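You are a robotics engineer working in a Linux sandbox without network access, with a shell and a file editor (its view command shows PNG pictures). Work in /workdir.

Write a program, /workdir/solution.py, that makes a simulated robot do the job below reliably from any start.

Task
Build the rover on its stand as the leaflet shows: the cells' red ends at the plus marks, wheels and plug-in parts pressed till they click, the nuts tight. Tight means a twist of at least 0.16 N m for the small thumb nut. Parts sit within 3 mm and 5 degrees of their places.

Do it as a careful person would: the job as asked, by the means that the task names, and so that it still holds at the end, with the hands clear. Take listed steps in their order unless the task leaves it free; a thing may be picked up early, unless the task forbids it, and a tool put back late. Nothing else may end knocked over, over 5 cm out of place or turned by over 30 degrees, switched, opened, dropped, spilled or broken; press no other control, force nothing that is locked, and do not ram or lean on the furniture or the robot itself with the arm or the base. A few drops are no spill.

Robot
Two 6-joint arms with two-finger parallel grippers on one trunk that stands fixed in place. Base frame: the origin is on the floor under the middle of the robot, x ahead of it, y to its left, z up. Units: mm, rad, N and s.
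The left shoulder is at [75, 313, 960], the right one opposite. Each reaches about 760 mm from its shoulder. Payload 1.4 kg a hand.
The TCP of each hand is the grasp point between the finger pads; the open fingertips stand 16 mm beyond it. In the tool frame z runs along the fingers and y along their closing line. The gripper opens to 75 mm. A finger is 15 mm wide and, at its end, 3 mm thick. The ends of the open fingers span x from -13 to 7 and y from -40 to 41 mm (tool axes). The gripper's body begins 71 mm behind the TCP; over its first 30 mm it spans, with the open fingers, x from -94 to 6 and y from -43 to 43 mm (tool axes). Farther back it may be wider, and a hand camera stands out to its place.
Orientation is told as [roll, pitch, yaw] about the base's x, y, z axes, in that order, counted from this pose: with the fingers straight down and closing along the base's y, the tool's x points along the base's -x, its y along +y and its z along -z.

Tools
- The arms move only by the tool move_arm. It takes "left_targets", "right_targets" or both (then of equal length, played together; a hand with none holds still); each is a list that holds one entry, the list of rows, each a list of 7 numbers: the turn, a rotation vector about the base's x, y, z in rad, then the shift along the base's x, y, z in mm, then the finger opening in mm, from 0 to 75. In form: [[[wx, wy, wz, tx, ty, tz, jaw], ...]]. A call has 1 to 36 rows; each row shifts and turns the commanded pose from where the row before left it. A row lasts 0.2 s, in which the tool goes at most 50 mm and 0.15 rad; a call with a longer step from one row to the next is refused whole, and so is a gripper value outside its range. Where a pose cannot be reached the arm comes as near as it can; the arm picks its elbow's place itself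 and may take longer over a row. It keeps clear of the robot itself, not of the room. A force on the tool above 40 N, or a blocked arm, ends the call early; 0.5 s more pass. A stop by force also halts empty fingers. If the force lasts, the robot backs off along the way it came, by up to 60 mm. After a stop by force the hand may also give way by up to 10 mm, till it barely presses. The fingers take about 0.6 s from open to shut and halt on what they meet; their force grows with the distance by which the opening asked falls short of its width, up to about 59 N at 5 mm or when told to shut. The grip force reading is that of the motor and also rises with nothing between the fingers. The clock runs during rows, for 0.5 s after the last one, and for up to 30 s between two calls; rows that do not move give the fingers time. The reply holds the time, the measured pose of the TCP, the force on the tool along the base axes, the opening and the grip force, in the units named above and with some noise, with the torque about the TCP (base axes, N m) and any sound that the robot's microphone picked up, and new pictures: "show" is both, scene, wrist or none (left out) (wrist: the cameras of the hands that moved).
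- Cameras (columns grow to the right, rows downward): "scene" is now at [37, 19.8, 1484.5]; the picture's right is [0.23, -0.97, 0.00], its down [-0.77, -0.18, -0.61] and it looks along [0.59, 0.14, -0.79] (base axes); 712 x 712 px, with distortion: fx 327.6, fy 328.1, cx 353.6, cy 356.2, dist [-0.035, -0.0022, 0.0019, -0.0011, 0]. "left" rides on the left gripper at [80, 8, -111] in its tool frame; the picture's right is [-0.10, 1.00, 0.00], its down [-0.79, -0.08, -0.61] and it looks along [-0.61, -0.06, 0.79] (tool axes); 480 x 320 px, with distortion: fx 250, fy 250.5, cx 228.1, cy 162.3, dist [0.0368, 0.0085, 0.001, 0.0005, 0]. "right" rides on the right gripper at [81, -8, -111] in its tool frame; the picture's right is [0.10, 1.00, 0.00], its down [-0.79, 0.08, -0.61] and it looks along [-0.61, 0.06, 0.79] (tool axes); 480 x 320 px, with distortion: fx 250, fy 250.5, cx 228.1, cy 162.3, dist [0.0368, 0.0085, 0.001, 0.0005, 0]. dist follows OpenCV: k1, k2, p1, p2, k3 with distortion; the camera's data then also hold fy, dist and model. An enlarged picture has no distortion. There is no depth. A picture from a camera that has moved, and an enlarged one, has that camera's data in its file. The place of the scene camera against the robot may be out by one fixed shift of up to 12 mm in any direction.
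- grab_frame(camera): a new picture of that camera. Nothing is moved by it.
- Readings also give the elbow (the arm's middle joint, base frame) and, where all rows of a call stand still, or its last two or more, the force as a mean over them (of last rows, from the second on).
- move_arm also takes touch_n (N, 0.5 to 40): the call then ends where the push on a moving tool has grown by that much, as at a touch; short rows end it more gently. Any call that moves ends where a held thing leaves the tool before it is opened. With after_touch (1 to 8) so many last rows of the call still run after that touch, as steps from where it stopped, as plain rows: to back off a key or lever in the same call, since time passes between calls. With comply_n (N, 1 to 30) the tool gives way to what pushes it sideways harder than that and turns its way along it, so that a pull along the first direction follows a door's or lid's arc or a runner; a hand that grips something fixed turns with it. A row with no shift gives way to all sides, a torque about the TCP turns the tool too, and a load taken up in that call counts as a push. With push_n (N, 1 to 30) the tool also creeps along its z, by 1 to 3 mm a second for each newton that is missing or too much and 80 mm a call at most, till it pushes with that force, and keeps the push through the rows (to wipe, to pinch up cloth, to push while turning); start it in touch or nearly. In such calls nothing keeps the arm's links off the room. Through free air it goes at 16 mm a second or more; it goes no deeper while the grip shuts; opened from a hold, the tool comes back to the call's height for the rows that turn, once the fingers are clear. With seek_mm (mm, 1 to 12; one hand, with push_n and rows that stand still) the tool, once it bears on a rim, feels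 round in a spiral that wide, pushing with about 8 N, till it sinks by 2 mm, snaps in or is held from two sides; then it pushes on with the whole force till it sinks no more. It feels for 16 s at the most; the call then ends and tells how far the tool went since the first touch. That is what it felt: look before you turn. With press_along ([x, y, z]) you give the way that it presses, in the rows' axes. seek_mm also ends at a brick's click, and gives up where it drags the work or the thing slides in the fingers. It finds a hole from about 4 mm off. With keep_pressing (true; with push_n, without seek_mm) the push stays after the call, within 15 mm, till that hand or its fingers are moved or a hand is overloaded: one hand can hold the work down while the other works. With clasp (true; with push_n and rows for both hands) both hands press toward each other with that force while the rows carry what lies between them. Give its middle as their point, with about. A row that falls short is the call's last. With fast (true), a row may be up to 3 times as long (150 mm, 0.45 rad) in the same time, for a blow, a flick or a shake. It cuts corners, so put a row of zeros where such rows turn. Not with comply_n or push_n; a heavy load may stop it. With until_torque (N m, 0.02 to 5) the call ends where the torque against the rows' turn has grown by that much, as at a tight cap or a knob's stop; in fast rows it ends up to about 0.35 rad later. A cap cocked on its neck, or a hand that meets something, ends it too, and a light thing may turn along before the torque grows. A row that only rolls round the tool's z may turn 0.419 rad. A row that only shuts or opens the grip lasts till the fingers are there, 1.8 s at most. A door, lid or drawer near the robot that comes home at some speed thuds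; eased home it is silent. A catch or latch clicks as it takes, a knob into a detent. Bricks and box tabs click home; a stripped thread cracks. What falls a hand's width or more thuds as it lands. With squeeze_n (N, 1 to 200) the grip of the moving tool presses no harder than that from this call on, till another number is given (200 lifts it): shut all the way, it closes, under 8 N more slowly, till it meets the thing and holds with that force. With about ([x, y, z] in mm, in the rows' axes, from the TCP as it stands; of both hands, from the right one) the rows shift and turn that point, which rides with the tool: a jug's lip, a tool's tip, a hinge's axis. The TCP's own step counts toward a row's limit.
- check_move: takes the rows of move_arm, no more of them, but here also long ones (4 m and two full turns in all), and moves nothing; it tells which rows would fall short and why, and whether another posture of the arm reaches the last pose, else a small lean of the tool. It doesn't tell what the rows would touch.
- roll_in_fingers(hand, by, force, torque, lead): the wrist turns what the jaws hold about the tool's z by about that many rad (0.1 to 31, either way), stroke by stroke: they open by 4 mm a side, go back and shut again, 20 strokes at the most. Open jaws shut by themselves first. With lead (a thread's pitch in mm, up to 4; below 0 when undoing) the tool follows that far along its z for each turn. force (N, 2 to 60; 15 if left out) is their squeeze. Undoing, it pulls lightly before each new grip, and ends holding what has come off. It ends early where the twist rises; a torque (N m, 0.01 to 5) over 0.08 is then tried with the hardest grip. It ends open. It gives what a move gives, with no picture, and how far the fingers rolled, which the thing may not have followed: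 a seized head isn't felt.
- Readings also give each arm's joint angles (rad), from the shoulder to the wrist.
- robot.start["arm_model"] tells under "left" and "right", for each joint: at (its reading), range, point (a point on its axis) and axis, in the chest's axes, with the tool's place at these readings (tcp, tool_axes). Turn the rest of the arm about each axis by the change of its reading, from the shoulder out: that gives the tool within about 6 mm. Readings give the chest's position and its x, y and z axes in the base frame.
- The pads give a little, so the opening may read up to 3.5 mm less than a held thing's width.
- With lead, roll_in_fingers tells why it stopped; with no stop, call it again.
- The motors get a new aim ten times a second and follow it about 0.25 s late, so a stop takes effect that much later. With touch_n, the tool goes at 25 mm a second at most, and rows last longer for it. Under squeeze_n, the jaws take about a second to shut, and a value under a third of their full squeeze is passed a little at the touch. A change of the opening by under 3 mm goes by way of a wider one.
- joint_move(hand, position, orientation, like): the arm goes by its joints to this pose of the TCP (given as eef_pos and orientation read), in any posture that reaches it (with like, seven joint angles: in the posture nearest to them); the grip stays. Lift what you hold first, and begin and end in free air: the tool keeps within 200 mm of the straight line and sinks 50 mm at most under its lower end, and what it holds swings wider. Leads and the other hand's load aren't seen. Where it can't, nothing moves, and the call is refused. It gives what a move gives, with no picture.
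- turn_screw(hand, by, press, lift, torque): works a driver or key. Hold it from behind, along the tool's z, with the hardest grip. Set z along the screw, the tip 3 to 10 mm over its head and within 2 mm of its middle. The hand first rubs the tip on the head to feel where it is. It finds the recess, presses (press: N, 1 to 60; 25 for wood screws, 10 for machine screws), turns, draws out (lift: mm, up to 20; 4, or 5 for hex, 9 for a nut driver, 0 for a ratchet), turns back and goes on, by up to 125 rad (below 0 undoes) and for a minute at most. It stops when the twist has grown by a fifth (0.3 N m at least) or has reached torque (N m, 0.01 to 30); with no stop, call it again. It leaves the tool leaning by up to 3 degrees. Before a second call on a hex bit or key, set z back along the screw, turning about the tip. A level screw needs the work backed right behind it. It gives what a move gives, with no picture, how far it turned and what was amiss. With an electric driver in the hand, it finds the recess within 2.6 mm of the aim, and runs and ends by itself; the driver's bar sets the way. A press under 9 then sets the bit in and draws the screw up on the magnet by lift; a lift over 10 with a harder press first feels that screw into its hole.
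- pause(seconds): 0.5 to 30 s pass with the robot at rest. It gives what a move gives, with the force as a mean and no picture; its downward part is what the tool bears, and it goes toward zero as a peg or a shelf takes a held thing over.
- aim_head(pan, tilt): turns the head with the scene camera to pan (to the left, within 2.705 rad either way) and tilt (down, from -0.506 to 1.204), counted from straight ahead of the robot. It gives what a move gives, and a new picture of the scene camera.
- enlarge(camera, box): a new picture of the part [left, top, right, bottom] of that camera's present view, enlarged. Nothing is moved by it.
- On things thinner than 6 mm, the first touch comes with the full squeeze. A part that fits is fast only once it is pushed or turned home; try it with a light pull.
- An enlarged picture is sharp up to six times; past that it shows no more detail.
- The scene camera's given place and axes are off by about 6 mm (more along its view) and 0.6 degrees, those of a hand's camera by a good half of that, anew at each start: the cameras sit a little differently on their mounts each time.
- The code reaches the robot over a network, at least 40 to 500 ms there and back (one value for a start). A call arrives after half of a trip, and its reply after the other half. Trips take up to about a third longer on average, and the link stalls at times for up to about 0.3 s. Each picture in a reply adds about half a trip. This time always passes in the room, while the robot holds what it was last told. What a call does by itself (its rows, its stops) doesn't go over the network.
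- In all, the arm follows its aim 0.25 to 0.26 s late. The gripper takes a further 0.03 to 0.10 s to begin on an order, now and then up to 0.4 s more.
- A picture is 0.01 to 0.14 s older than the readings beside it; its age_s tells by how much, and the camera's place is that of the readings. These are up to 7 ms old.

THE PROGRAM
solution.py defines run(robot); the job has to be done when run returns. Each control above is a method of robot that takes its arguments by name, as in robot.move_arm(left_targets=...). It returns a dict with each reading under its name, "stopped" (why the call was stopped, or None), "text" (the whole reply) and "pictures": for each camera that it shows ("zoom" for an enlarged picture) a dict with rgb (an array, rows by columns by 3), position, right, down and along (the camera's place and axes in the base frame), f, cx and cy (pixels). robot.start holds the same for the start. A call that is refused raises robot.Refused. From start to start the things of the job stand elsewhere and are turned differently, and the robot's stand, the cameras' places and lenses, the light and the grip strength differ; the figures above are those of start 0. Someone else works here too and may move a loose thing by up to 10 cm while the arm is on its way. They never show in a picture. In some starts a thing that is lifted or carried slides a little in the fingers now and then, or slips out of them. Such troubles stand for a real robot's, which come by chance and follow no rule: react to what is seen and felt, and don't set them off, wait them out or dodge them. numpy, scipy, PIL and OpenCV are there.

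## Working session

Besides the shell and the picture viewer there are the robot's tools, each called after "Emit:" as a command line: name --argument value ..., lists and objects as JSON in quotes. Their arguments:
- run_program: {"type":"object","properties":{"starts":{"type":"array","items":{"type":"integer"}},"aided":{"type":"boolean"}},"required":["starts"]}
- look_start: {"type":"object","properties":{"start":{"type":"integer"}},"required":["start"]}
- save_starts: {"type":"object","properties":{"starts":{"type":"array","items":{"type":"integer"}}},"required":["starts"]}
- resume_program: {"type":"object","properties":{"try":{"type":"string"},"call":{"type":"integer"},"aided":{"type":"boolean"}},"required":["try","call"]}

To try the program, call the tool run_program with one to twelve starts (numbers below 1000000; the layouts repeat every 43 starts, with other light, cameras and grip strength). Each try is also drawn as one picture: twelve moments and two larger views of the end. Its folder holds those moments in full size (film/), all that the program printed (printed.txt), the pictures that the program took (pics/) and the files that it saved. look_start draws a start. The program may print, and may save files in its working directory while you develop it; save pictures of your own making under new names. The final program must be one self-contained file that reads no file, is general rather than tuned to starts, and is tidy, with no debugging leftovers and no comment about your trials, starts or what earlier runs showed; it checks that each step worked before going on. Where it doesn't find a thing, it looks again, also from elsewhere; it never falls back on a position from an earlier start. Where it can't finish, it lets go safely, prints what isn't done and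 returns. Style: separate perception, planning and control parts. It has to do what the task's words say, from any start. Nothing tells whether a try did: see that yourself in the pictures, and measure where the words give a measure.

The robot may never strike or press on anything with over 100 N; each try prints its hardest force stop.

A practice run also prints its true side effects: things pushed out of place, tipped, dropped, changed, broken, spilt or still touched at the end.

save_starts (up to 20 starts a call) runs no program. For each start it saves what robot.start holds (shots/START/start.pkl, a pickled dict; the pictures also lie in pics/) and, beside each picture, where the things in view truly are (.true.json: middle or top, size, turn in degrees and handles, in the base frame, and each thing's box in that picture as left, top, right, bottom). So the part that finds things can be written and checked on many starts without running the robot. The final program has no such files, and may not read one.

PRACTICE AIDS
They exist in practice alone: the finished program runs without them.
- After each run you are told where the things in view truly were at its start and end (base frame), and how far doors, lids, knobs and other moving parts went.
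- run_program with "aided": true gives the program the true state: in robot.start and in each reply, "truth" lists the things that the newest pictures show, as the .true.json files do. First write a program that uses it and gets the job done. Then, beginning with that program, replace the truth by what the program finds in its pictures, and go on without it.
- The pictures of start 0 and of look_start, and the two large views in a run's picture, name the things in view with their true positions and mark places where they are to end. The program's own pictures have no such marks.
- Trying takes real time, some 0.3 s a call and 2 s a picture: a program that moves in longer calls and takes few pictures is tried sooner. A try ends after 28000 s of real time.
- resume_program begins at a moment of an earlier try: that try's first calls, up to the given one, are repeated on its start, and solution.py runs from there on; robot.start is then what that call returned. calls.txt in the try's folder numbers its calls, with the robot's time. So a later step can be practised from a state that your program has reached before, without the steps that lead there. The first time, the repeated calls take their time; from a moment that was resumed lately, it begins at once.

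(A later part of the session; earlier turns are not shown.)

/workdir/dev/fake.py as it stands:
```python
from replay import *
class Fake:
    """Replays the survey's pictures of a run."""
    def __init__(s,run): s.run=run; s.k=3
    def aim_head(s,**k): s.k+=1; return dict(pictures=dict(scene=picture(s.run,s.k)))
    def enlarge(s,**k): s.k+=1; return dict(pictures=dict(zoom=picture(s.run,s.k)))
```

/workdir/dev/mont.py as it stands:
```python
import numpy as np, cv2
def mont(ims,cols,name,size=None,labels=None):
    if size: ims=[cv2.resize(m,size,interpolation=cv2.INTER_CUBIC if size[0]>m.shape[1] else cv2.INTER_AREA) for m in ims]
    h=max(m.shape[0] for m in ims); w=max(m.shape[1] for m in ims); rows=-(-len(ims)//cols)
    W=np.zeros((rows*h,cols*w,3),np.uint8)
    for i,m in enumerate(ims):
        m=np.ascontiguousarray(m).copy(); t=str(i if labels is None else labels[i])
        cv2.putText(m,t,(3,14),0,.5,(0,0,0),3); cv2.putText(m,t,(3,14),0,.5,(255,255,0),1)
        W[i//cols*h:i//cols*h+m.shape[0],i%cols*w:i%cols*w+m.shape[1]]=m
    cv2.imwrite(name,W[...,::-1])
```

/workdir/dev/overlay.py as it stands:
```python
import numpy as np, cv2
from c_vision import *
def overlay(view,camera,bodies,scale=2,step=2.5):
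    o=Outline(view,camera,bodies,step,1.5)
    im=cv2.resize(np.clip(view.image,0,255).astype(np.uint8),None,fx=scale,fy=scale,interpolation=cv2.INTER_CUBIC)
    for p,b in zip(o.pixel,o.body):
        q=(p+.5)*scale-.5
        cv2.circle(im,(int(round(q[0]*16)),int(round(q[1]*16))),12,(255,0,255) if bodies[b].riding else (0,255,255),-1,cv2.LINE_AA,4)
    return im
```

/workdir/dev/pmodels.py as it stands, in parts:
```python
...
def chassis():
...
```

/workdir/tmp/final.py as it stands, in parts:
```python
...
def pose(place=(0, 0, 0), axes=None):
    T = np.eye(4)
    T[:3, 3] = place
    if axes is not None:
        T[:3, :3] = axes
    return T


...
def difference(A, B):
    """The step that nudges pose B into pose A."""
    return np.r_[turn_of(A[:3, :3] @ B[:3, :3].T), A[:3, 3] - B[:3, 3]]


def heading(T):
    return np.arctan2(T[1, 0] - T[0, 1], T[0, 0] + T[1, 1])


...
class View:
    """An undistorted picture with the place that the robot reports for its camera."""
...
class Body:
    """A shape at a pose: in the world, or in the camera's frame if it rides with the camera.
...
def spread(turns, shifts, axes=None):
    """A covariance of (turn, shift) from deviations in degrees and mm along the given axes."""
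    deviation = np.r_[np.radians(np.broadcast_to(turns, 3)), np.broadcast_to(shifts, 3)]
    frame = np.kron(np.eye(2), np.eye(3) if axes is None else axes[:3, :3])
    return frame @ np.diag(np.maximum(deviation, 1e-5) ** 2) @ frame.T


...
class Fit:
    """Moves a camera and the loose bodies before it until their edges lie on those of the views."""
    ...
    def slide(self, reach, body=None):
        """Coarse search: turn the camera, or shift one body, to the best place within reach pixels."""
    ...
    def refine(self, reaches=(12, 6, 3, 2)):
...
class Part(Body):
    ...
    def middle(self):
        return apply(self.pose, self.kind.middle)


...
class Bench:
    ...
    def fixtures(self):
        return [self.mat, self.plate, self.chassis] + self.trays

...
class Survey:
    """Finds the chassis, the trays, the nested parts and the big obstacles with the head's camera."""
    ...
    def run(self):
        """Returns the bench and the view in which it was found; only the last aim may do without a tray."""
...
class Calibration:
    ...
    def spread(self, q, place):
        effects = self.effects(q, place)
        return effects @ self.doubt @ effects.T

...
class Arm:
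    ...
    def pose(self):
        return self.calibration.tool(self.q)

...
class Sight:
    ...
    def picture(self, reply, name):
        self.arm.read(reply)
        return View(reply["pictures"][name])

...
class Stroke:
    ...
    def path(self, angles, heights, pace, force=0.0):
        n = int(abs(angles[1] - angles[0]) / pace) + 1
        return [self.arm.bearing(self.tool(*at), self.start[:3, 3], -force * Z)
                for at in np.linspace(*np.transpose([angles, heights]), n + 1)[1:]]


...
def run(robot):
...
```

```bash
cd /workdir; cat dev/replay.py | head -60; cat runs/028_start35/pics/092_left.json | head -c 900; grep -n "class Fit" -A75 src/c_vision.py | head -130; grep -n "class Calibration" -A75 src/e_arm.py
```

```text
"""Offline access to a run's looks: python3 dev/replay.py RUN n1 n2 ... draws tmp/ov.png"""
import sys,os,pickle,json,glob; sys.path[:0]=['/workdir/dev','/workdir/src']
from h_work import *
import rig
from rig import fmt
from overlay import overlay
from mont import mont
np.set_printoptions(precision=2,suppress=True,linewidth=160)
def quiet(f=lambda *a:print(' ',*map(fmt,a))):
    for m in list(sys.modules.values()):
        if getattr(m,'__file__',None) and m.__file__.startswith('/workdir/src'): m.note=f
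quiet()
KINDS={s.kind.name:s.kind for s in STEPS}; SEATS={s.name:s for s in STEPS}
def rdir(run): a,b=run.split('/'); return f'/workdir/runs/{int(a):03d}_start{b}'
def records(run):
    f=open(rdir(run)+'/looks.pkl','rb'); out=[]
    while True:
        try: out.append(pickle.load(f))
        except EOFError: return out
def picture(run,k):
    f=sorted(glob.glob(f'{rdir(run)}/pics/*.png'),key=lambda f:int(os.path.basename(f).split('_')[0]))[k-1]; p=json.load(open(f[:-3]+'json')); p['rgb']=cv2.imread(f)[...,::-1]; return p
def bench_of(s):
    b=Bench(s['chassis']); b.front=s['front']; b.trays=[Body(TRAYS[k].shape,T) for k,T in s['trays']]
    b.obstacles=[Body(Shape([Solid(p,WHITE)]),np.eye(4),weight=0) for p in s['obstacles']]
    for k,T,seat,level,rough in s['parts']:
        p=Part(KINDS[k],T,level,rough); p.seat=SEATS.get(seat); b.parts.append(p)
    return b
class R:
    def __init__(s,run): s.start=pickle.load(open(f"/workdir/shots/{run.split('/')[1]}/start.pkl" if os.path.exists(f"/workdir/shots/{run.split('/')[1]}") else '/workdir/shots/0/start.pkl','rb'))
def sight(run,n,recs=None):
    recs=recs or records(run); r=max((r for r in recs if r['what']=='look' and r['n']<=n),key=lambda r:r['n'])
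    s=object.__new__(Sight); s.bench=bench_of(r['bench']); s.rec=r
    s.views=[View(picture(run,k)) for k in range(r['pic']-r['views']+1,r['pic']+1)]
    class A: width=r['width']; mount=r['mount']
    s.part=None if r['part'] is None else s.bench.parts[r['part']]; s.camera=r['camera']; s.hand=hand_bodies(A,inverse(r['mount']),True); s.sure=r['ok']
    later=min([x['n'] for x in recs if x['what']=='look' and x['n']>r['n']]+[1e9])
    s.fits=[x for x in recs if x['what']=='fit' and r['n']<=x['n']<later]
    return s
def planner(run,n):
    r=max((r for r in records(run) if r['what']=='plan' and r['n']<=n),key=lambda r:r['n']); b=bench_of(r['bench']); arms=[Arm(R(run),k) for k in('left','right')]
    for a,(q,mount,st,sh) in zip(arms,r['arms']): a.q,a.mount,a.calibration.state,a.shunned=q,mount,st,sh
    return Planner(b,arms),SEATS[r['seat']]
def draw(s,plain=False):
    if s.fits: s.part.pose=max(s.fits,key=lambda f:f['support'])['pose']
    B=[Body(b.shape,b.pose,weight=b.weight) for b in s.bench.bodies()]+s.hand
    return [v.image if plain else overlay(v,s.camera,B,1,6) for v in s.views]
if __name__=='__main__':
    ims=[]; L=[]; run=None; plain=False; only=None
    for a in sys.argv[1:]:
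        if '/' in a: run=a; recs=records(run)
        elif a=='plain': plain=not plain
        elif a in('wide','zoom','both'): only=a
        else:
            d=draw(sight(run,int(a),recs),plain); d=d[:1] if only=='wide' else d[-1:] if only=='zoom' else d; ims+=d; L+=[f'{run} {a}']*len(d)
    mont(ims,2 if len(ims)<5 else 3 if len(ims)<10 else 4,'/workdir/tmp/ov.png',(480,320) if len(ims)>4 else (660,440),L)
{"position": [412.6, 126.3, 946.0], "right": [0.9967, -0.0631, 0.0516], "down": [-0.0806, -0.6664, 0.7413], "along": [-0.0124, -0.7429, -0.6693], "f": 250.0, "cx": 228.1, "cy": 162.3, "fy": 250.5, "dist": [0.0368, 0.0085, 0.001, 0.0005, 0], "model": "radial", "age_s": 0.029}227:class Fit:
228-    """Moves a camera and the loose bodies before it until their edges lie on those of the views."""
229-
230-    EDGE_NOISE = 0.8
231-
232-    def __init__(self, views, camera, camera_spread, bodies):
233-        self.views, self.bodies = views, bodies
234-        self.eye = Body(None, camera, camera_spread)
235-        self.free = [b for b in [self.eye] + bodies if b.spread is not None]
236-        self.priors = [(b.pose, np.linalg.inv(b.spread)) for b in self.free]
237-        self.outlines = []
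238-
239-    @property
240-    def camera(self):
241-        return self.eye.pose
242-
243-    def slide(self, reach, body=None):
244-        """Coarse search: turn the camera, or shift one body, to the best place within reach pixels."""
245-        view = self.views[0]
246-        outline = Outline(view, self.camera, self.bodies, 6, 2)
247-        moving = [i for i, b in enumerate(self.bodies) if (body in (b, b.leader) if body else not b.riding)]
248-        if len(outline.pixel) < 5:
249-            return self
250-        outline.light(view)
251-        du, dv = outline.best_shift(view, reach, np.isin(outline.body, moving))[0] / view.f
252-        if body is None:
253-            self.eye.pose = self.camera @ pose(axes=turn([dv, -du, 0]))
254-        else:
255-            shift = np.array([du, dv, 0]) * body.seen_from(self.camera)[2, 3]
256-            self.move(body, np.r_[0, 0, 0, shift if body.riding else self.camera[:3, :3] @ shift])
257-        return self
258-
259-    def move(self, body, step):
260-        origin = body.pose[:3, 3]
261-        change = pose(origin + step[3:], turn(step[:3])) @ pose(-origin)
262-        for other in [self.eye] + self.bodies:
263-            if body in (other, other.leader):
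264-                other.pose = change @ other.pose
265-
266-    def refine(self, reaches=(12, 6, 3, 2)):
267-        for reach in reaches:
268-            blur = 2.0 if reach > 10 else 1.2 if reach > 5 else 0.6
269-            self.outlines = []
270-            for view in self.views:
271-                outline = Outline(view, self.camera, self.bodies, 5 if reach < 5 else 8, 1 + blur)
272-                if len(outline.pixel) >= 5:
273-                    outline.light(view)
274-                    outline.offsets, outline.scores = outline.search(view, reach + 1, blur)
275-                    self.outlines.append((view, outline))
276-            if not self.outlines:
277-                break
278-            for scale in np.geomspace(reach * 0.7, max(reach * 0.2, 0.7), 4):
279-                self.descend(scale)
280-        self.judge()
281-        return self
282-
283-    def residuals(self, view, outline, scale):
284-        """For each point: how far it lies from its edge, its weight, and its place before the camera."""
285-        frames = np.array([b.seen_from(self.camera) for b in self.bodies])[outline.body]
286-        seen = np.einsum("nij,nj->ni", frames[:, :3, :3], outline.local) + frames[:, :3, 3]
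287-        moved = np.sum((view.pixels(seen) - outline.pixel) * outline.normal, axis=1)
288-        gaps = outline.offsets - moved[:, None]
289-        weights = outline.scores / (1 + (gaps / scale) ** 2) ** 2
290-        best = weights.argmax(axis=1)[:, None]
291-        return np.take_along_axis(gaps, best, 1)[:, 0], np.take_along_axis(weights, best, 1)[:, 0], seen
292-
293-    def descend(self, scale):
294-        size = 6 * len(self.free)
295-        matrix, vector = np.zeros((size, size)), np.zeros(size)
296-        for view, outline in self.outlines:
297-            gap, weight, seen = self.residuals(view, outline, scale)
298-            weight = weight * np.array([b.weight for b in self.bodies])[outline.body] / max(self.EDGE_NOISE, scale) ** 2
299-            slope = np.c_[outline.normal, -np.sum(outline.normal * seen[:, :2], axis=1) / seen[:, 2]] * view.f / seen[:, 2:]
300-            world, world_slope = apply(self.camera, seen), slope @ self.camera[:3, :3].T
301-            jacobian = np.zeros((len(gap), size))
302-            for k, free in enumerate(self.free):
55:class Calibration:
56-    """A Kalman filter for where the tool truly is on the bench, given the motors' angles.
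57-
58-    Its state: joint offsets, the joints' sag per N m, the base's turn and shift, and a local turn and
59-    shift of the tool, which fades as the tool moves on.
60-    """
61-
62-    OFFSET, SAG, BASE, LOCAL = (slice(k, k + 6) for k in (0, 6, 12, 18))
63-    DEVIATION = np.r_[np.radians([0.8, 0.8, 0.8, 2.5, 2.5, 2.8, 0.2, 0.2, 0.2, 1, 1, 1, 0.7, 0.7, 0.7]), 10, 10, 12,
64-                      np.radians([0.25] * 3), [1.2] * 3]
65-    MASSES = np.array([0, 0.8, 0.6, 0.4, 0.4, 1.0])
66-
67-    def __init__(self, linkage):
68-        self.linkage, self.last = linkage, None
69-        self.state, self.doubt = np.zeros(24), np.diag(self.DEVIATION ** 2)
70-
71-    def loads(self, q):
72-        """The torque of the arm's weight about each joint."""
73-        T, points, axes = self.linkage.chain(q)
74-        middles = (points + np.vstack([points[1:], T[:3, 3]])) / 2
75-        return np.array([np.cross(self.MASSES[j:] @ (middles[j:] - points[j]), -9.81e-3 * Z) @ axes[j] for j in range(6)])
76-
77-    def bent(self, q):
78-        return self.state[self.OFFSET] + self.state[self.SAG] * self.loads(q)
79-
80-    def base(self):
81-        return nudged(pose(self.linkage.base), self.state[self.BASE]) @ pose(-self.linkage.base)
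82-
83-    def tool(self, q):
84-        return nudged(self.base() @ self.linkage.tool(q + self.bent(q)), self.state[self.LOCAL])
85-
86-    def joints(self, T):
87-        """The motor angles that bring the tool to one pose, or to each of an array of poses."""
88-        T = np.array(T)
89-        T[..., :3, :3] = turn(-self.state[self.LOCAL][:3]) @ T[..., :3, :3]
90-        T[..., :3, 3] -= self.state[self.LOCAL][3:]
91-        q = self.linkage.joints(inverse(self.base()) @ T)
92-        if q.ndim == 1:
93-            return q - self.bent(q - self.bent(q))
94-        return q - self.bent(np.array([0, 0.6, 1.2, 1.1, 1.57, 0]))
95-
96-    def arrive(self, q):
97-        """Let the local error fade by the way that the tool has come."""
98-        T = self.linkage.tool(q)
99-        if self.last is not None:
100-            step = difference(T, self.last)
101-            fade = np.ones(24)
102-            fade[self.LOCAL] = np.exp(-(length(step[3:]) + 200 * length(step[:3]) + 8) / 200)
103-            self.state = self.state * fade
104-            self.doubt = self.doubt * np.outer(fade, fade) + np.diag((1 - fade ** 2) * self.DEVIATION ** 2)
105-        self.last = T
106-
107-    def loosen(self, times):
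108-        """Allow for a local error some times larger than is usual."""
109-        self.doubt = self.doubt + np.diag(np.r_[np.zeros(18), times * self.DEVIATION[self.LOCAL]] ** 2)
110-
111-    def effects(self, q, place):
112-        """How each number of the state turns and shifts a frame that the tool carries at a place."""
113-        T, points, axes = self.linkage.chain(q + self.bent(q))
114-        base = self.base()
115-        points, axes = apply(base, points), axes @ base[:3, :3].T
116-        joints = np.c_[axes, np.cross(axes, place - points)].T
117-        rigid = [np.block([[np.eye(3), np.zeros((3, 3))], [np.cross(np.eye(3), place - about).T, np.eye(3)]])
118-                 for about in (points[0], apply(base, T[:3, 3]))]
119-        return np.hstack([joints, joints * self.loads(q), *rigid])
120-
121-    def spread(self, q, place):
122-        effects = self.effects(q, place)
123-        return effects @ self.doubt @ effects.T
124-
125-    def learn(self, q, mount, seen, doubt):
126-        """Take in where a fit, begun from this filter's own guess, has found the camera."""
127-        before, prior = self.state.copy(), self.doubt
128-        for _ in range(3):
129-            camera = self.tool(q) @ mount
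130-            effects = self.effects(q, camera[:3, 3])
```

```bash
cd /workdir; cat > tmp/r35.py <<'E'
import sys; sys.path[:0]=['dev','tmp']
from fake import Fake, picture
import final as F, numpy as np, pickle
np.set_printoptions(precision=2,suppress=True,linewidth=200)
s=F.Survey(Fake('28/35'))
b,v=s.run()
print('chassis',b.chassis.pose[:3,3],np.degrees(F.heading(b.chassis.pose)))
for t in b.trays: print('tray',t.pose[:3,3],np.degrees(F.heading(t.pose)))
print([(p.kind.name,p.middle.round()) for p in b.parts])
for n in (38,42,78,87,92,127,162,198):
    view=F.View(picture('28/35',n))
    bodies=[F.Body(x.shape,x.pose,weight=x.weight) for x in b.fixtures()]+[F.Body(p.shape,p.pose,weight=0.5) for p in b.parts]
    f=F.Fit([view],view.reported,F.spread(4,15),bodies)
    f.slide(50); f.refine((24,16,16,12,6,3,2))
    print(n,F.difference(f.camera,view.reported),f.eye.support,f.eye.count,[round(x.support,2) for x in bodies[2:5]])
E
time timeout 120 python3 tmp/r35.py
```

```text
chassis [413.12  22.78 789.03] -0.13051004769170074
tray [473.57 180.04 763.63] -3.0955089514606344
tray [ 362.54 -158.42  763.63] -2.75354601674474
[('cell', array([262., 312., 773.])), ('cell', array([317., 308., 773.])), ('line sensor', array([318., 183., 774.])), ('motor', array([389., 199., 776.])), ('wheel', array([400., 314., 792.])), ('nut', array([ 360., -218.,  770.])), ('nut', array([ 363., -158.,  770.])), ('nut', array([365., -98., 770.])), ('control module', array([ 422., -111.,  773.])), ('distance sensor', array([ 480., -114.,  781.])), ('beacon', array([ 532., -117.,  778.])), ('deck', array([ 471., -237.,  783.])), ('motor', array([ 294., -124.,  776.])), ('wheel', array([ 304., -251.,  792.]))]
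38 [-0.03  0.02 -0.04  8.37 -7.17 10.17] 0.3937007874015748 379 [np.float64(0.0), np.float64(0.87), np.float64(0.0)]
42 [ 0.    0.01 -0.    4.59 -2.99 -1.33] 0.8161434977578476 221 [np.float64(0.0), np.float64(0.97), np.float64(0.0)]
78 [-0.01  0.   -0.01  1.9   4.65  0.5 ] 0.9327641408751334 1872 [np.float64(0.92), np.float64(0.98), np.float64(0.86)]
87 [ 0.    0.03 -0.04 14.74 -9.63 12.69] 0.5070224719101124 710 [np.float64(0.18), np.float64(0.59), np.float64(0.0)]
92 [-0.    0.01 -0.01  3.93 -0.93  1.84] 0.8363636363636363 108 [np.float64(0.0), np.float64(0.96), np.float64(0.0)]
127 [0. 0. 0. 0. 0. 0.] 0.0 0 [np.float64(0.0), np.float64(0.0), np.float64(0.0)]
162 [-0.04 -0.03  0.03  0.13  0.8   8.7 ] 0.13286713286713286 427 [np.float64(0.0), np.float64(0.19), np.float64(0.0)]
198 [ 0.05  0.03 -0.03 14.06 -5.33 13.25] 0.5835110163468372 1405 [np.float64(0.66), np.float64(0.0), np.float64(0.32)]
real	0m3.988s
user	0m3.476s
sys	0m0.286s
```

```bash
cd /workdir; cat > tmp/r35.py <<'E'
import sys; sys.path[:0]=['dev','tmp']
from fake import Fake
import final as F, numpy as np, pickle, json, cv2
from overlay import overlay
from mont import mont
np.set_printoptions(precision=3,suppress=True,linewidth=200)
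def pic(n,name='left'):
    f=f'runs/028_start35/pics/{n:03d}_{name}.png'; p=json.load(open(f[:-3]+'json')); p['rgb']=cv2.imread(f)[...,::-1]; return p
s=F.Survey(Fake('28/35'))
b,v=s.run()
ims=[]
for n in (38,42,78,87,92,127,162,198):
    view=F.View(pic(n))
    bodies=[F.Body(x.shape,x.pose,weight=x.weight) for x in b.fixtures()]+[F.Body(p.shape,p.pose,weight=0.5) for p in b.parts]
    f=F.Fit([view],view.reported,F.spread(4,15),bodies)
    f.slide(50); f.refine((24,16,16,12,6,3,2))
    print(n,F.difference(f.camera,view.reported),f.eye.support,f.eye.count,[round(float(x.support),2) for x in bodies[2:5]])
    ims.append(overlay(view,f.camera,bodies,1,6))
mont(ims,3,'tmp/ov.png',(480,320),[str(i) for i in range(8)])
o=overlay(v,s.camera,b.bodies(),1,6); print(o.shape); cv2.imwrite('tmp/ov2.png',o[...,::-1])
E
time timeout 120 python3 tmp/r35.py; ls runs/028_start35/pics | sed -n 130,200p | grep png | tr '\n' ' '
```

```text
38 [  0.059   0.037  -0.032   4.792 -10.287   4.926] 0.5406107862248213 1537 [0.67, 0.43, 0.43]
42 [ 0.038  0.017 -0.037  5.948  8.875  8.921] 0.5546163849154746 1536 [0.53, 0.52, 0.32]
78 [ 0.006  0.038 -0.033  9.324 -9.701 13.576] 0.47063903281519864 1156 [0.34, 0.6, 0.31]
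87 [-0.1    0.011 -0.032  7.699 -1.374  4.45 ] 0.22452361226180614 1205 [0.06, 0.33, 0.04]
92 [ 0.046  0.023 -0.036 11.685 -5.057 14.688] 0.5760781122864117 1227 [0.74, 0.0, 0.63]
127 [ 0.047  0.025 -0.037 12.599 -5.374 13.99 ] 0.5307872174590803 1281 [0.71, 0.0, 0.55]
162 [ 0.047  0.019 -0.033 10.465 -4.519 15.151] 0.6164965986394558 1174 [0.75, 0.0, 0.6]
198 [ 0.056  0.025 -0.036 12.908 -4.846 15.16 ] 0.5420074349442379 1343 [0.72, 0.0, 0.49]
(1185, 2642, 3)
150_left.png 151_zoom.png 153_left.png 154_zoom.png 157_left.png 158_zoom.png 162_left.png 163_zoom.png 172_zoom.png 173_zoom.png 174_zoom.png 175_zoom.png 176_zoom.png 177_zoom.png 178_zoom.png 179_zoom.png 180_zoom.png 181_zoom.png 186_left.png 187_zoom.png 189_left.png 190_zoom.png 193_left.png 194_zoom.png 198_left.png 199_zoom.png 208_zoom.png 209_zoom.png 210_zoom.png 211_zoom.png 212_zoom.png 213_zoom.png 214_zoom.png 215_zoom.png 216_zoom.png 217_zoom.png real	0m5.213s
user	0m6.764s
sys	0m0.262s
```

View /workdir/tmp/ov.png

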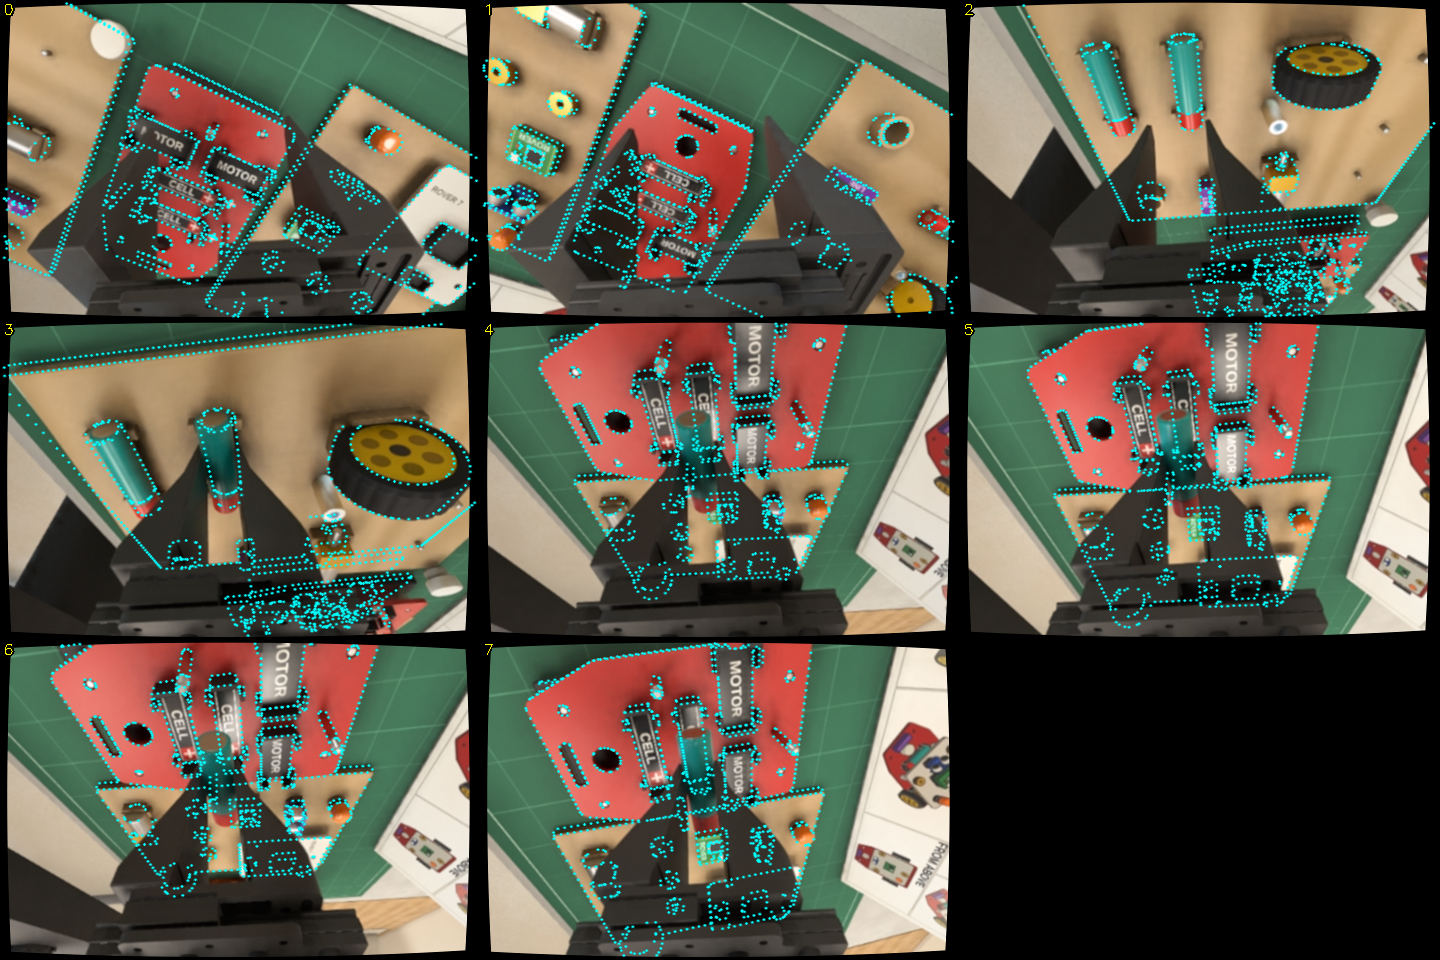

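View /workdir/tmp/ov2.png

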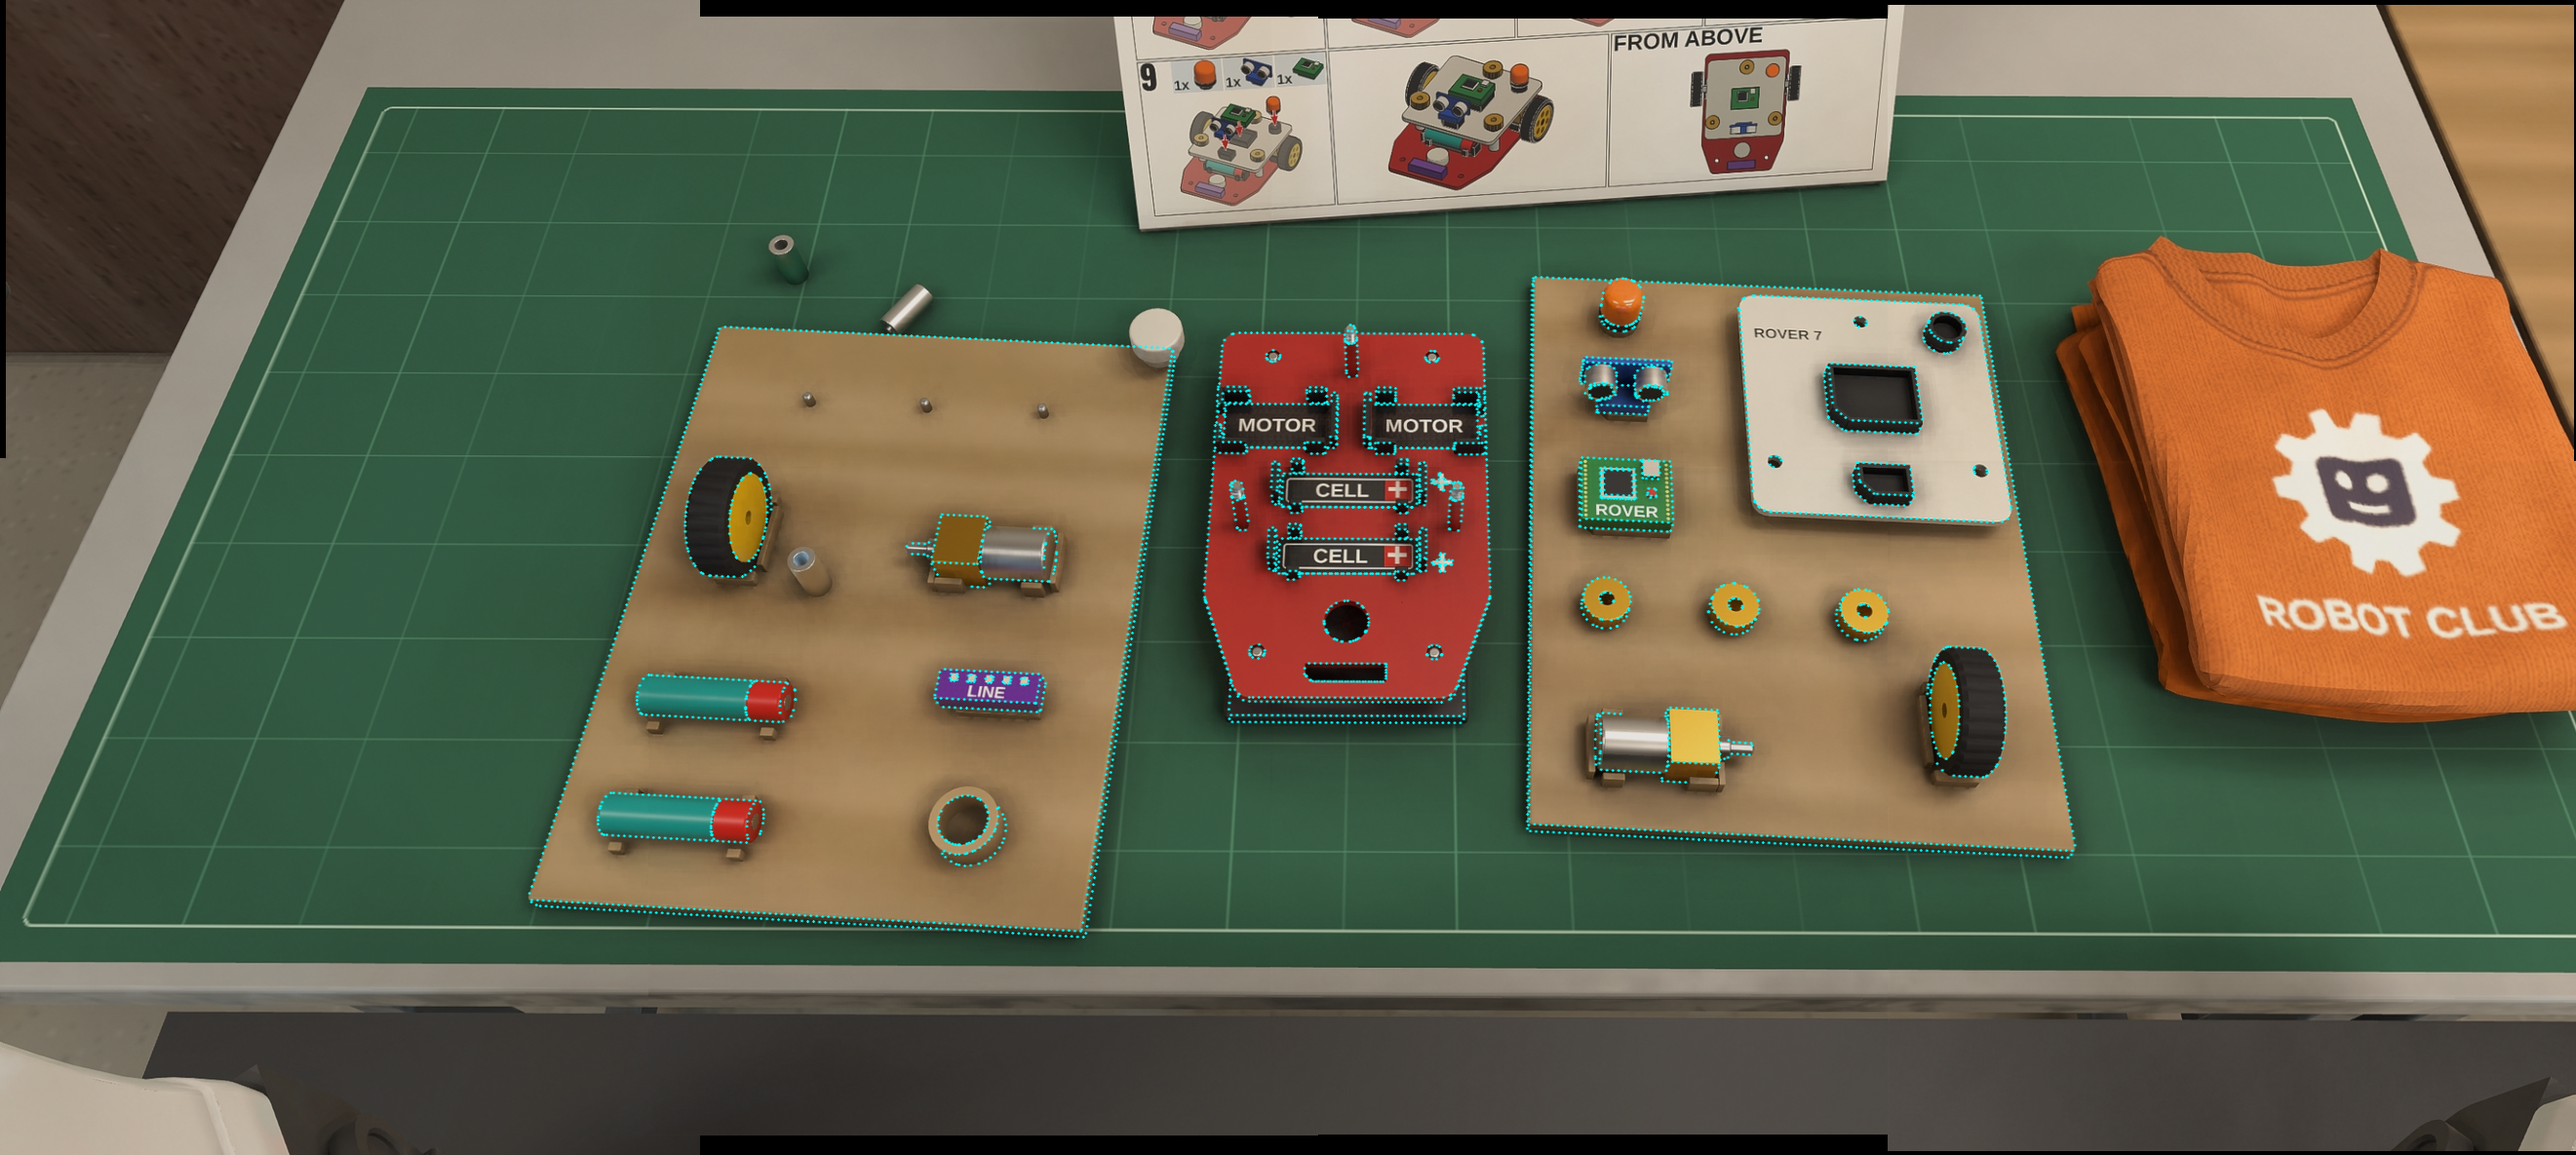

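```bash
cd /workdir; sed -n 95,226p src/c_vision.py; sed -n 302,340p src/c_vision.py; grep -n "CELL\b" src/b_models.py; grep -n "self.mount" src/e_arm.py; python3 - <<'E'
from PIL import Image
ims=[Image.open(f'/workdir/runs/028_start35/pics/{n}_zoom.png').resize((600,400)) for n in ('088','093','128','163','194','199')]
im=Image.new('RGB',(1800,800))
for i,p in enumerate(ims): im.paste(p,((i%3)*600,(i//3)*400))
im.save('/workdir/tmp/z35.png')
E
```

```text
    """For each pixel the face of a shape that its ray meets first and before depth, or -1; lowers depth."""
    depth = np.full(len(pixels), np.inf) if depth is None else depth
    rays, faces = view.rays(pixels), np.full(len(pixels), -1)
    points = apply(T, shape.points)
    corners = view.pixels(points)
    starts = [a for a, _ in shape.point_ranges]
    low, high = np.minimum.reduceat(corners, starts), np.maximum.reduceat(corners, starts)
    behind = np.minimum.reduceat(points[:, 2], starts) < 1
    low[behind], high[behind] = -np.inf, np.inf
    normals = shape.planes[:, :3] @ T[:3, :3].T
    offsets = normals @ T[:3, 3] - shape.planes[:, 3]
    u, v = pixels.T
    for k in np.flatnonzero(np.all((high >= pixels.min(axis=0)) & (low <= pixels.max(axis=0)), axis=1)):
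        near = np.flatnonzero((u >= low[k, 0]) & (u <= high[k, 0]) & (v >= low[k, 1]) & (v <= high[k, 1]))
        if len(near):
            a, b = shape.face_ranges[k]
            entry, face = entries(rays[near], normals[a:b], offsets[a:b])
            hit = entry < depth[near]
            depth[near[hit]], faces[near[hit]] = entry[hit], face[hit] + a
    return faces


def cast(view, camera, bodies, pixels):
    """For each pixel: the depth and colour of the first surface that its ray meets, and whether it shines."""
    depth, colour, shiny = np.full(len(pixels), np.inf), np.full((len(pixels), 3), np.nan), np.zeros(len(pixels), bool)
    for body in bodies if len(pixels) else ():
        shape, T = body.shape, body.seen_from(camera)
        faces = first_faces(view, T, shape, pixels, depth)
        hit = faces >= 0
        upward = shape.planes[faces[hit], :3] @ T[:3, :3].T @ camera[2, :3]
        colour[hit] = shape.colours[faces[hit]] * (0.62 + 0.38 * np.clip(upward, -0.3, 1))[:, None]
        shiny[hit] = shape.shiny[faces[hit]]
    return depth, colour, shiny


class Outline:
    """Points on the visible edges of some bodies, with the colours expected on both sides."""

    def __init__(self, view, camera, bodies, step, side):
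        found = [self.on_edges(view, camera, body, i, step) for i, body in enumerate(bodies) if body.weight]
        self.body, self.ends, self.share, self.local, self.pixel, self.normal, depth = map(np.concatenate, zip(*found))
        offset = self.normal * side
        met, colour, shiny = cast(view, camera, bodies, np.vstack([self.pixel, self.pixel - offset, self.pixel + offset]))
        met, colour, shiny = met.reshape(3, -1), colour.reshape(3, -1, 3), shiny.reshape(3, -1)
        self.before, self.after, self.shiny = colour[1], colour[2], shiny[1] | shiny[2]
        contrast = np.linalg.norm(self.after - self.before, axis=1) / np.linalg.norm(self.after + self.before + 30, axis=1)
        self.keep((met[0] > depth - 0.2) & (np.nan_to_num(contrast) > 0.09))

    def keep(self, chosen):
        for name, values in vars(self).items():
            setattr(self, name, values[chosen])

    @staticmethod
    def on_edges(view, camera, body, index, step):
        shape, T = body.shape, body.seen_from(camera)
        points = apply(T, shape.points)
        front = (shape.planes[:, :3] @ inverse(T)[:3, 3] + shape.planes[:, 3] > 0)[shape.sides]
        ends = shape.edges[(front[:, 0] != front[:, 1]) | (front[:, 0] & shape.sharp)]
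        ends = ends[points[ends, 2].min(axis=1) > 15]
        corners = view.pixels(points)[ends]
        inside = np.all((corners.max(axis=1) > 0) & (corners.min(axis=1) < view.size), axis=1)
        ends, corners = ends[inside], corners[inside]
        along = corners[:, 1] - corners[:, 0]
        lengths = np.minimum(np.linalg.norm(along, axis=1), 2000)
        total = np.cumsum(lengths)
        marks = np.arange(step / 2, total[-1] if len(total) else 0, step)
        edge = np.searchsorted(total, marks)
        share = 1 - (total[edge] - marks) / lengths[edge]
        local = shape.points[ends[edge, 0]] * (1 - share[:, None]) + shape.points[ends[edge, 1]] * share[:, None]
        seen = apply(T, local)
        pixel = view.pixels(seen)
        good = view.holds(pixel, 3)
        normal = unit(along[edge] @ [[0, 1], [-1, 0]])
        return [v[good] for v in (np.full(len(edge), index), ends[edge], share, local, pixel, normal, seen[:, 2])]

    def light(self, view):
        """Scale the expected colours to the picture's brightness and cast."""
        seen = view.colours(np.stack([self.pixel - 3 * self.normal, self.pixel + 3 * self.normal]), 1.0)
        gain = (seen.mean(axis=(0, 1)) + 5) / (np.mean(self.before + self.after, axis=0) / 2 + 5)
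        gain = np.clip(gain / gain.mean(), 0.9, 1.1) * gain.mean()
        self.before, self.after = self.before * gain, self.after * gain

    def likeness(self, before, after):
        """From 0 to 1: how well colour steps, an array for each point, match the expected ones."""
        wanted = (self.after - self.before)[:, None]
        step = after - before
        size = np.linalg.norm(step, axis=2) + 1e-3
        agreement = np.sum(step * unit(wanted), axis=2) / size
        agreement = np.where(self.shiny[:, None], np.maximum(agreement, 0.75), np.maximum(agreement, 0))
        strength = size / (size + 0.25 * np.linalg.norm(wanted, axis=2) + 3)
        miss = 0
        for seen, expected in ((before, self.before), (after, self.after)):
            ratio = np.log((seen + 20) / (expected[:, None] + 20))
            level = ratio.mean(axis=2, keepdims=True)
            miss = miss + np.sum((ratio - level) ** 2, axis=2) / 0.3 + level[..., 0] ** 2 / 1.2
        return agreement ** 2 * strength / (1 + miss * np.where(self.shiny, 0.3, 1.0)[:, None])

    def search(self, view, reach, blur):
        """For each point the three likeliest edges along its normal: their offsets and likeness."""
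        pace = blur / 2 if blur > 1 else 0.5
        n = int(np.ceil(reach / pace)) + 4
        offsets = np.arange(-n, n + 1) * pace
        line = self.pixel[:, None] + offsets[:, None] * self.normal[:, None]
        tangent = (self.normal @ [[0, 1], [-1, 0]])[:, None] * max(1.2, blur)
        profile = sum(view.colours(line + k * tangent, blur) for k in (-1, 0, 1)) / 3
        slope = np.linalg.norm(profile[:, 4:-2] - profile[:, 2:-4], axis=2)
        left, middle, right = slope[:, :-2], slope[:, 1:-1], slope[:, 2:]
        peak = (middle > left) & (middle >= right) & view.holds(line[:, 4:-4], 2)
        score = self.likeness(profile[:, 1:-7], profile[:, 7:-1]) * peak
        place = offsets[4:-4] + pace * np.where(peak, 0.5 * (left - right) / np.minimum(left - 2 * middle + right, -1e-6), 0)
        best = np.argsort(-score, axis=1)[:, :3]
        return np.take_along_axis(place, best, 1), np.take_along_axis(score, best, 1)

    def best_shift(self, view, reach, chosen=slice(None)):
        """The shift in pixels that lays the chosen points best on the picture's edges, and how well."""
        pace = max(1.5, reach / 14)
        grid = np.arange(-reach, reach + 0.1, pace)
        shifts = np.stack(np.meshgrid(grid, grid), axis=-1).reshape(-1, 2)
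        shifts = shifts[np.linalg.norm(shifts, axis=1) <= reach * 1.1]
        part = object.__new__(Outline)
        vars(part).update(vars(self))
        part.keep(chosen)
        part.keep(slice(None, None, 1 + len(part.pixel) // 250))
        if not len(part.pixel):
            return np.zeros(2), 0.0
        at, across = part.pixel[:, None] + shifts, part.normal[:, None] * max(1.5, pace * 0.8)
        blur = round(pace * 0.5, 1)
        score = part.likeness(view.colours(at - across, blur), view.colours(at + across, blur)).mean(axis=0)
        best = np.argmax(score * (1 - 0.1 * np.sum(shifts ** 2, axis=1) / reach ** 2))
        return shifts[best], score[best]


            for k, free in enumerate(self.free):
                if free is self.eye:
                    moves, sign = [not b.riding for b in self.bodies], -1
                else:
                    moves, sign = [free in (b, b.leader) for b in self.bodies], 1
                rows = np.array(moves)[outline.body]
                point, g = (seen[rows], slope[rows]) if free.riding else (world[rows], world_slope[rows])
                jacobian[rows, 6 * k:6 * k + 6] = sign * np.c_[np.cross(point - free.pose[:3, 3], g), g]
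            matrix += jacobian.T @ (jacobian * weight[:, None])
            vector += jacobian.T @ (gap * weight)
        for k, (free, (expected, firmness)) in enumerate(zip(self.free, self.priors)):
            block = slice(6 * k, 6 * k + 6)
            matrix[block, block] += firmness
            vector[block] += firmness @ difference(expected, free.pose)
        doubt = np.linalg.inv(matrix)
        step = doubt @ vector
        for k, free in enumerate(self.free):
            block = slice(6 * k, 6 * k + 6)
            self.move(free, step[block])
            free.doubt = doubt[block, block]

    def judge(self):
        """Tell each body how many edge points it showed and what share of them the pictures bear out."""
        owners, hits = [np.zeros(0, int)], [np.zeros(0, bool)]
        for view, outline in self.outlines:
            gap, weight, _ = self.residuals(view, outline, 2.0)
            owners.append(outline.body)
            hits.append((np.abs(gap) < 1.2 + view.f / 1500) & (weight > 0.1))
        owners, hits = np.concatenate(owners), np.concatenate(hits)
        for index, body in enumerate(self.bodies):
            own = hits[owners == index]
            body.count, body.support = len(own), own.sum() / (len(own) + 2)
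        fixed = hits[~np.array([b.riding for b in self.bodies], bool)[owners]]
        self.eye.count, self.eye.support = len(fixed), fixed.sum() / (len(fixed) + 2)
81:CELL = Kind(
170:    Seat("rear cell", CELL, (3, 0, 9)), Seat("front cell", CELL, (-32, 0, 9)),
196:    CELL: both_sides([rim(9.5, 15, 22, 28, 6), rim(-15, -9.5, 22, 28, 6)]),
206:         [(CELL, (-219, 119.6, 9), None), (CELL, (-164, 119.6, 9), None), (LINE_SENSOR, (-155, -5, 0), None),
168:        self.mount = inverse(self.linkage.tool(self.q)) @ View(robot.start["pictures"][name]).reported
```

View /workdir/tmp/z35.png

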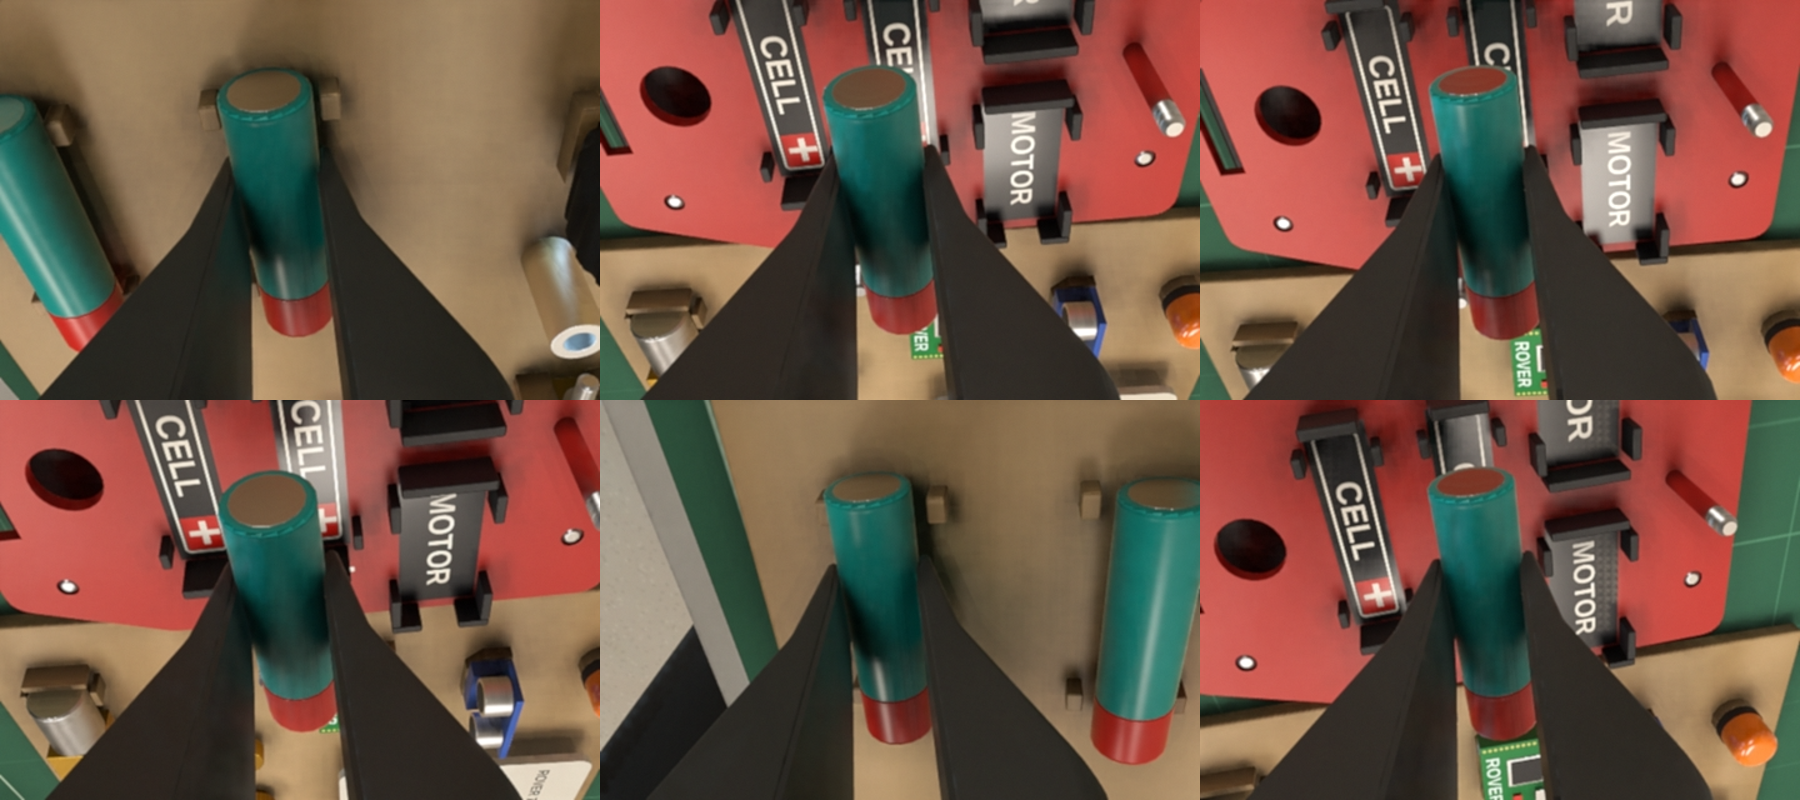

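View /workdir/runs/028_start42/film.png

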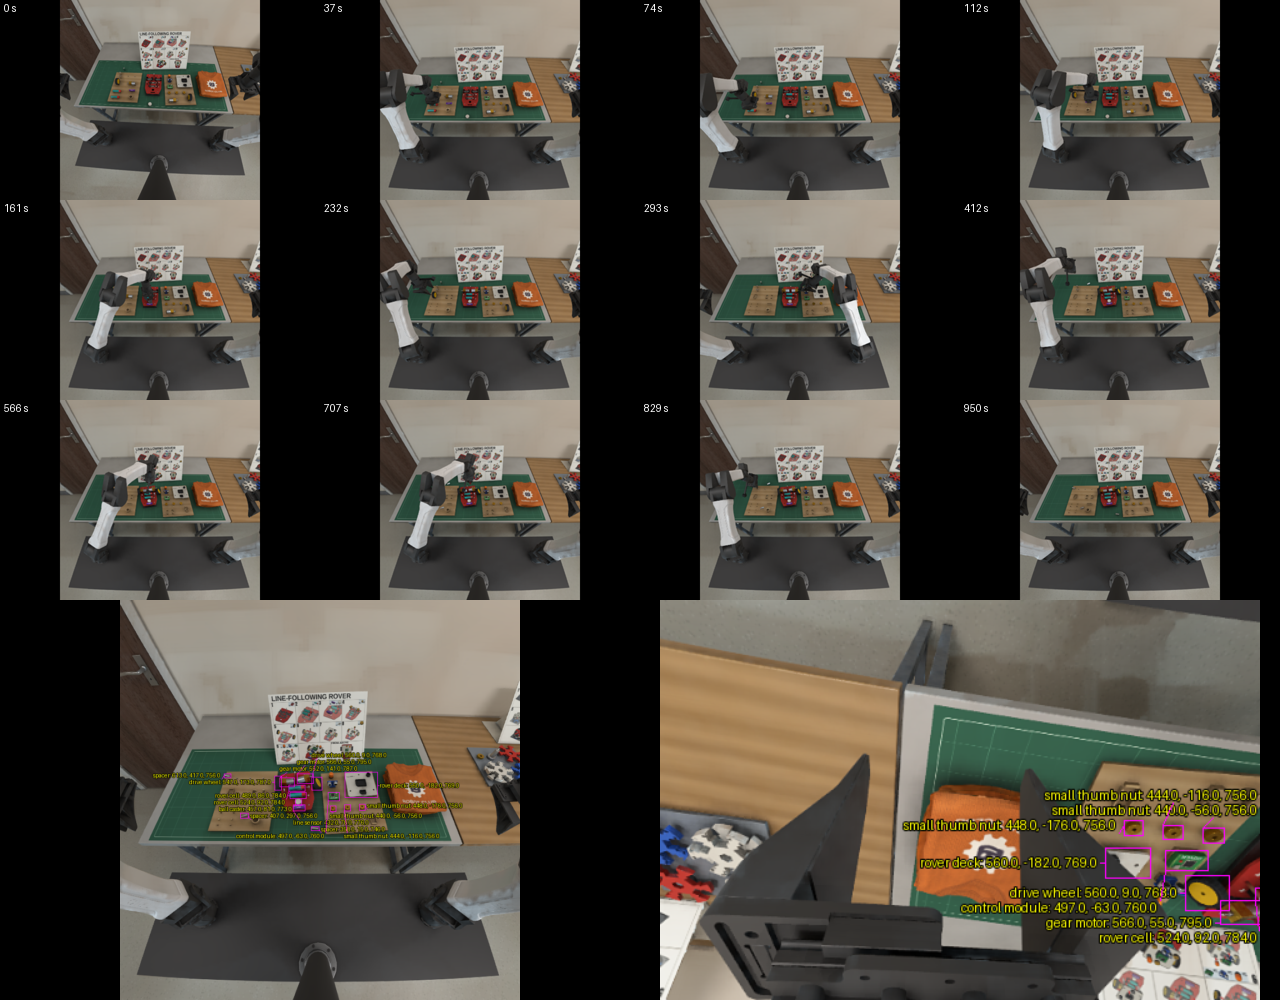

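Emit:
save_starts --starts '[35,42]'

```text
shots/35: start.pkl, pics/000_scene.true.json, pics/000_right.true.json, pics/000_left.true.json
shots/42: start.pkl, pics/000_scene.true.json, pics/000_right.true.json, pics/000_left.true.json
```

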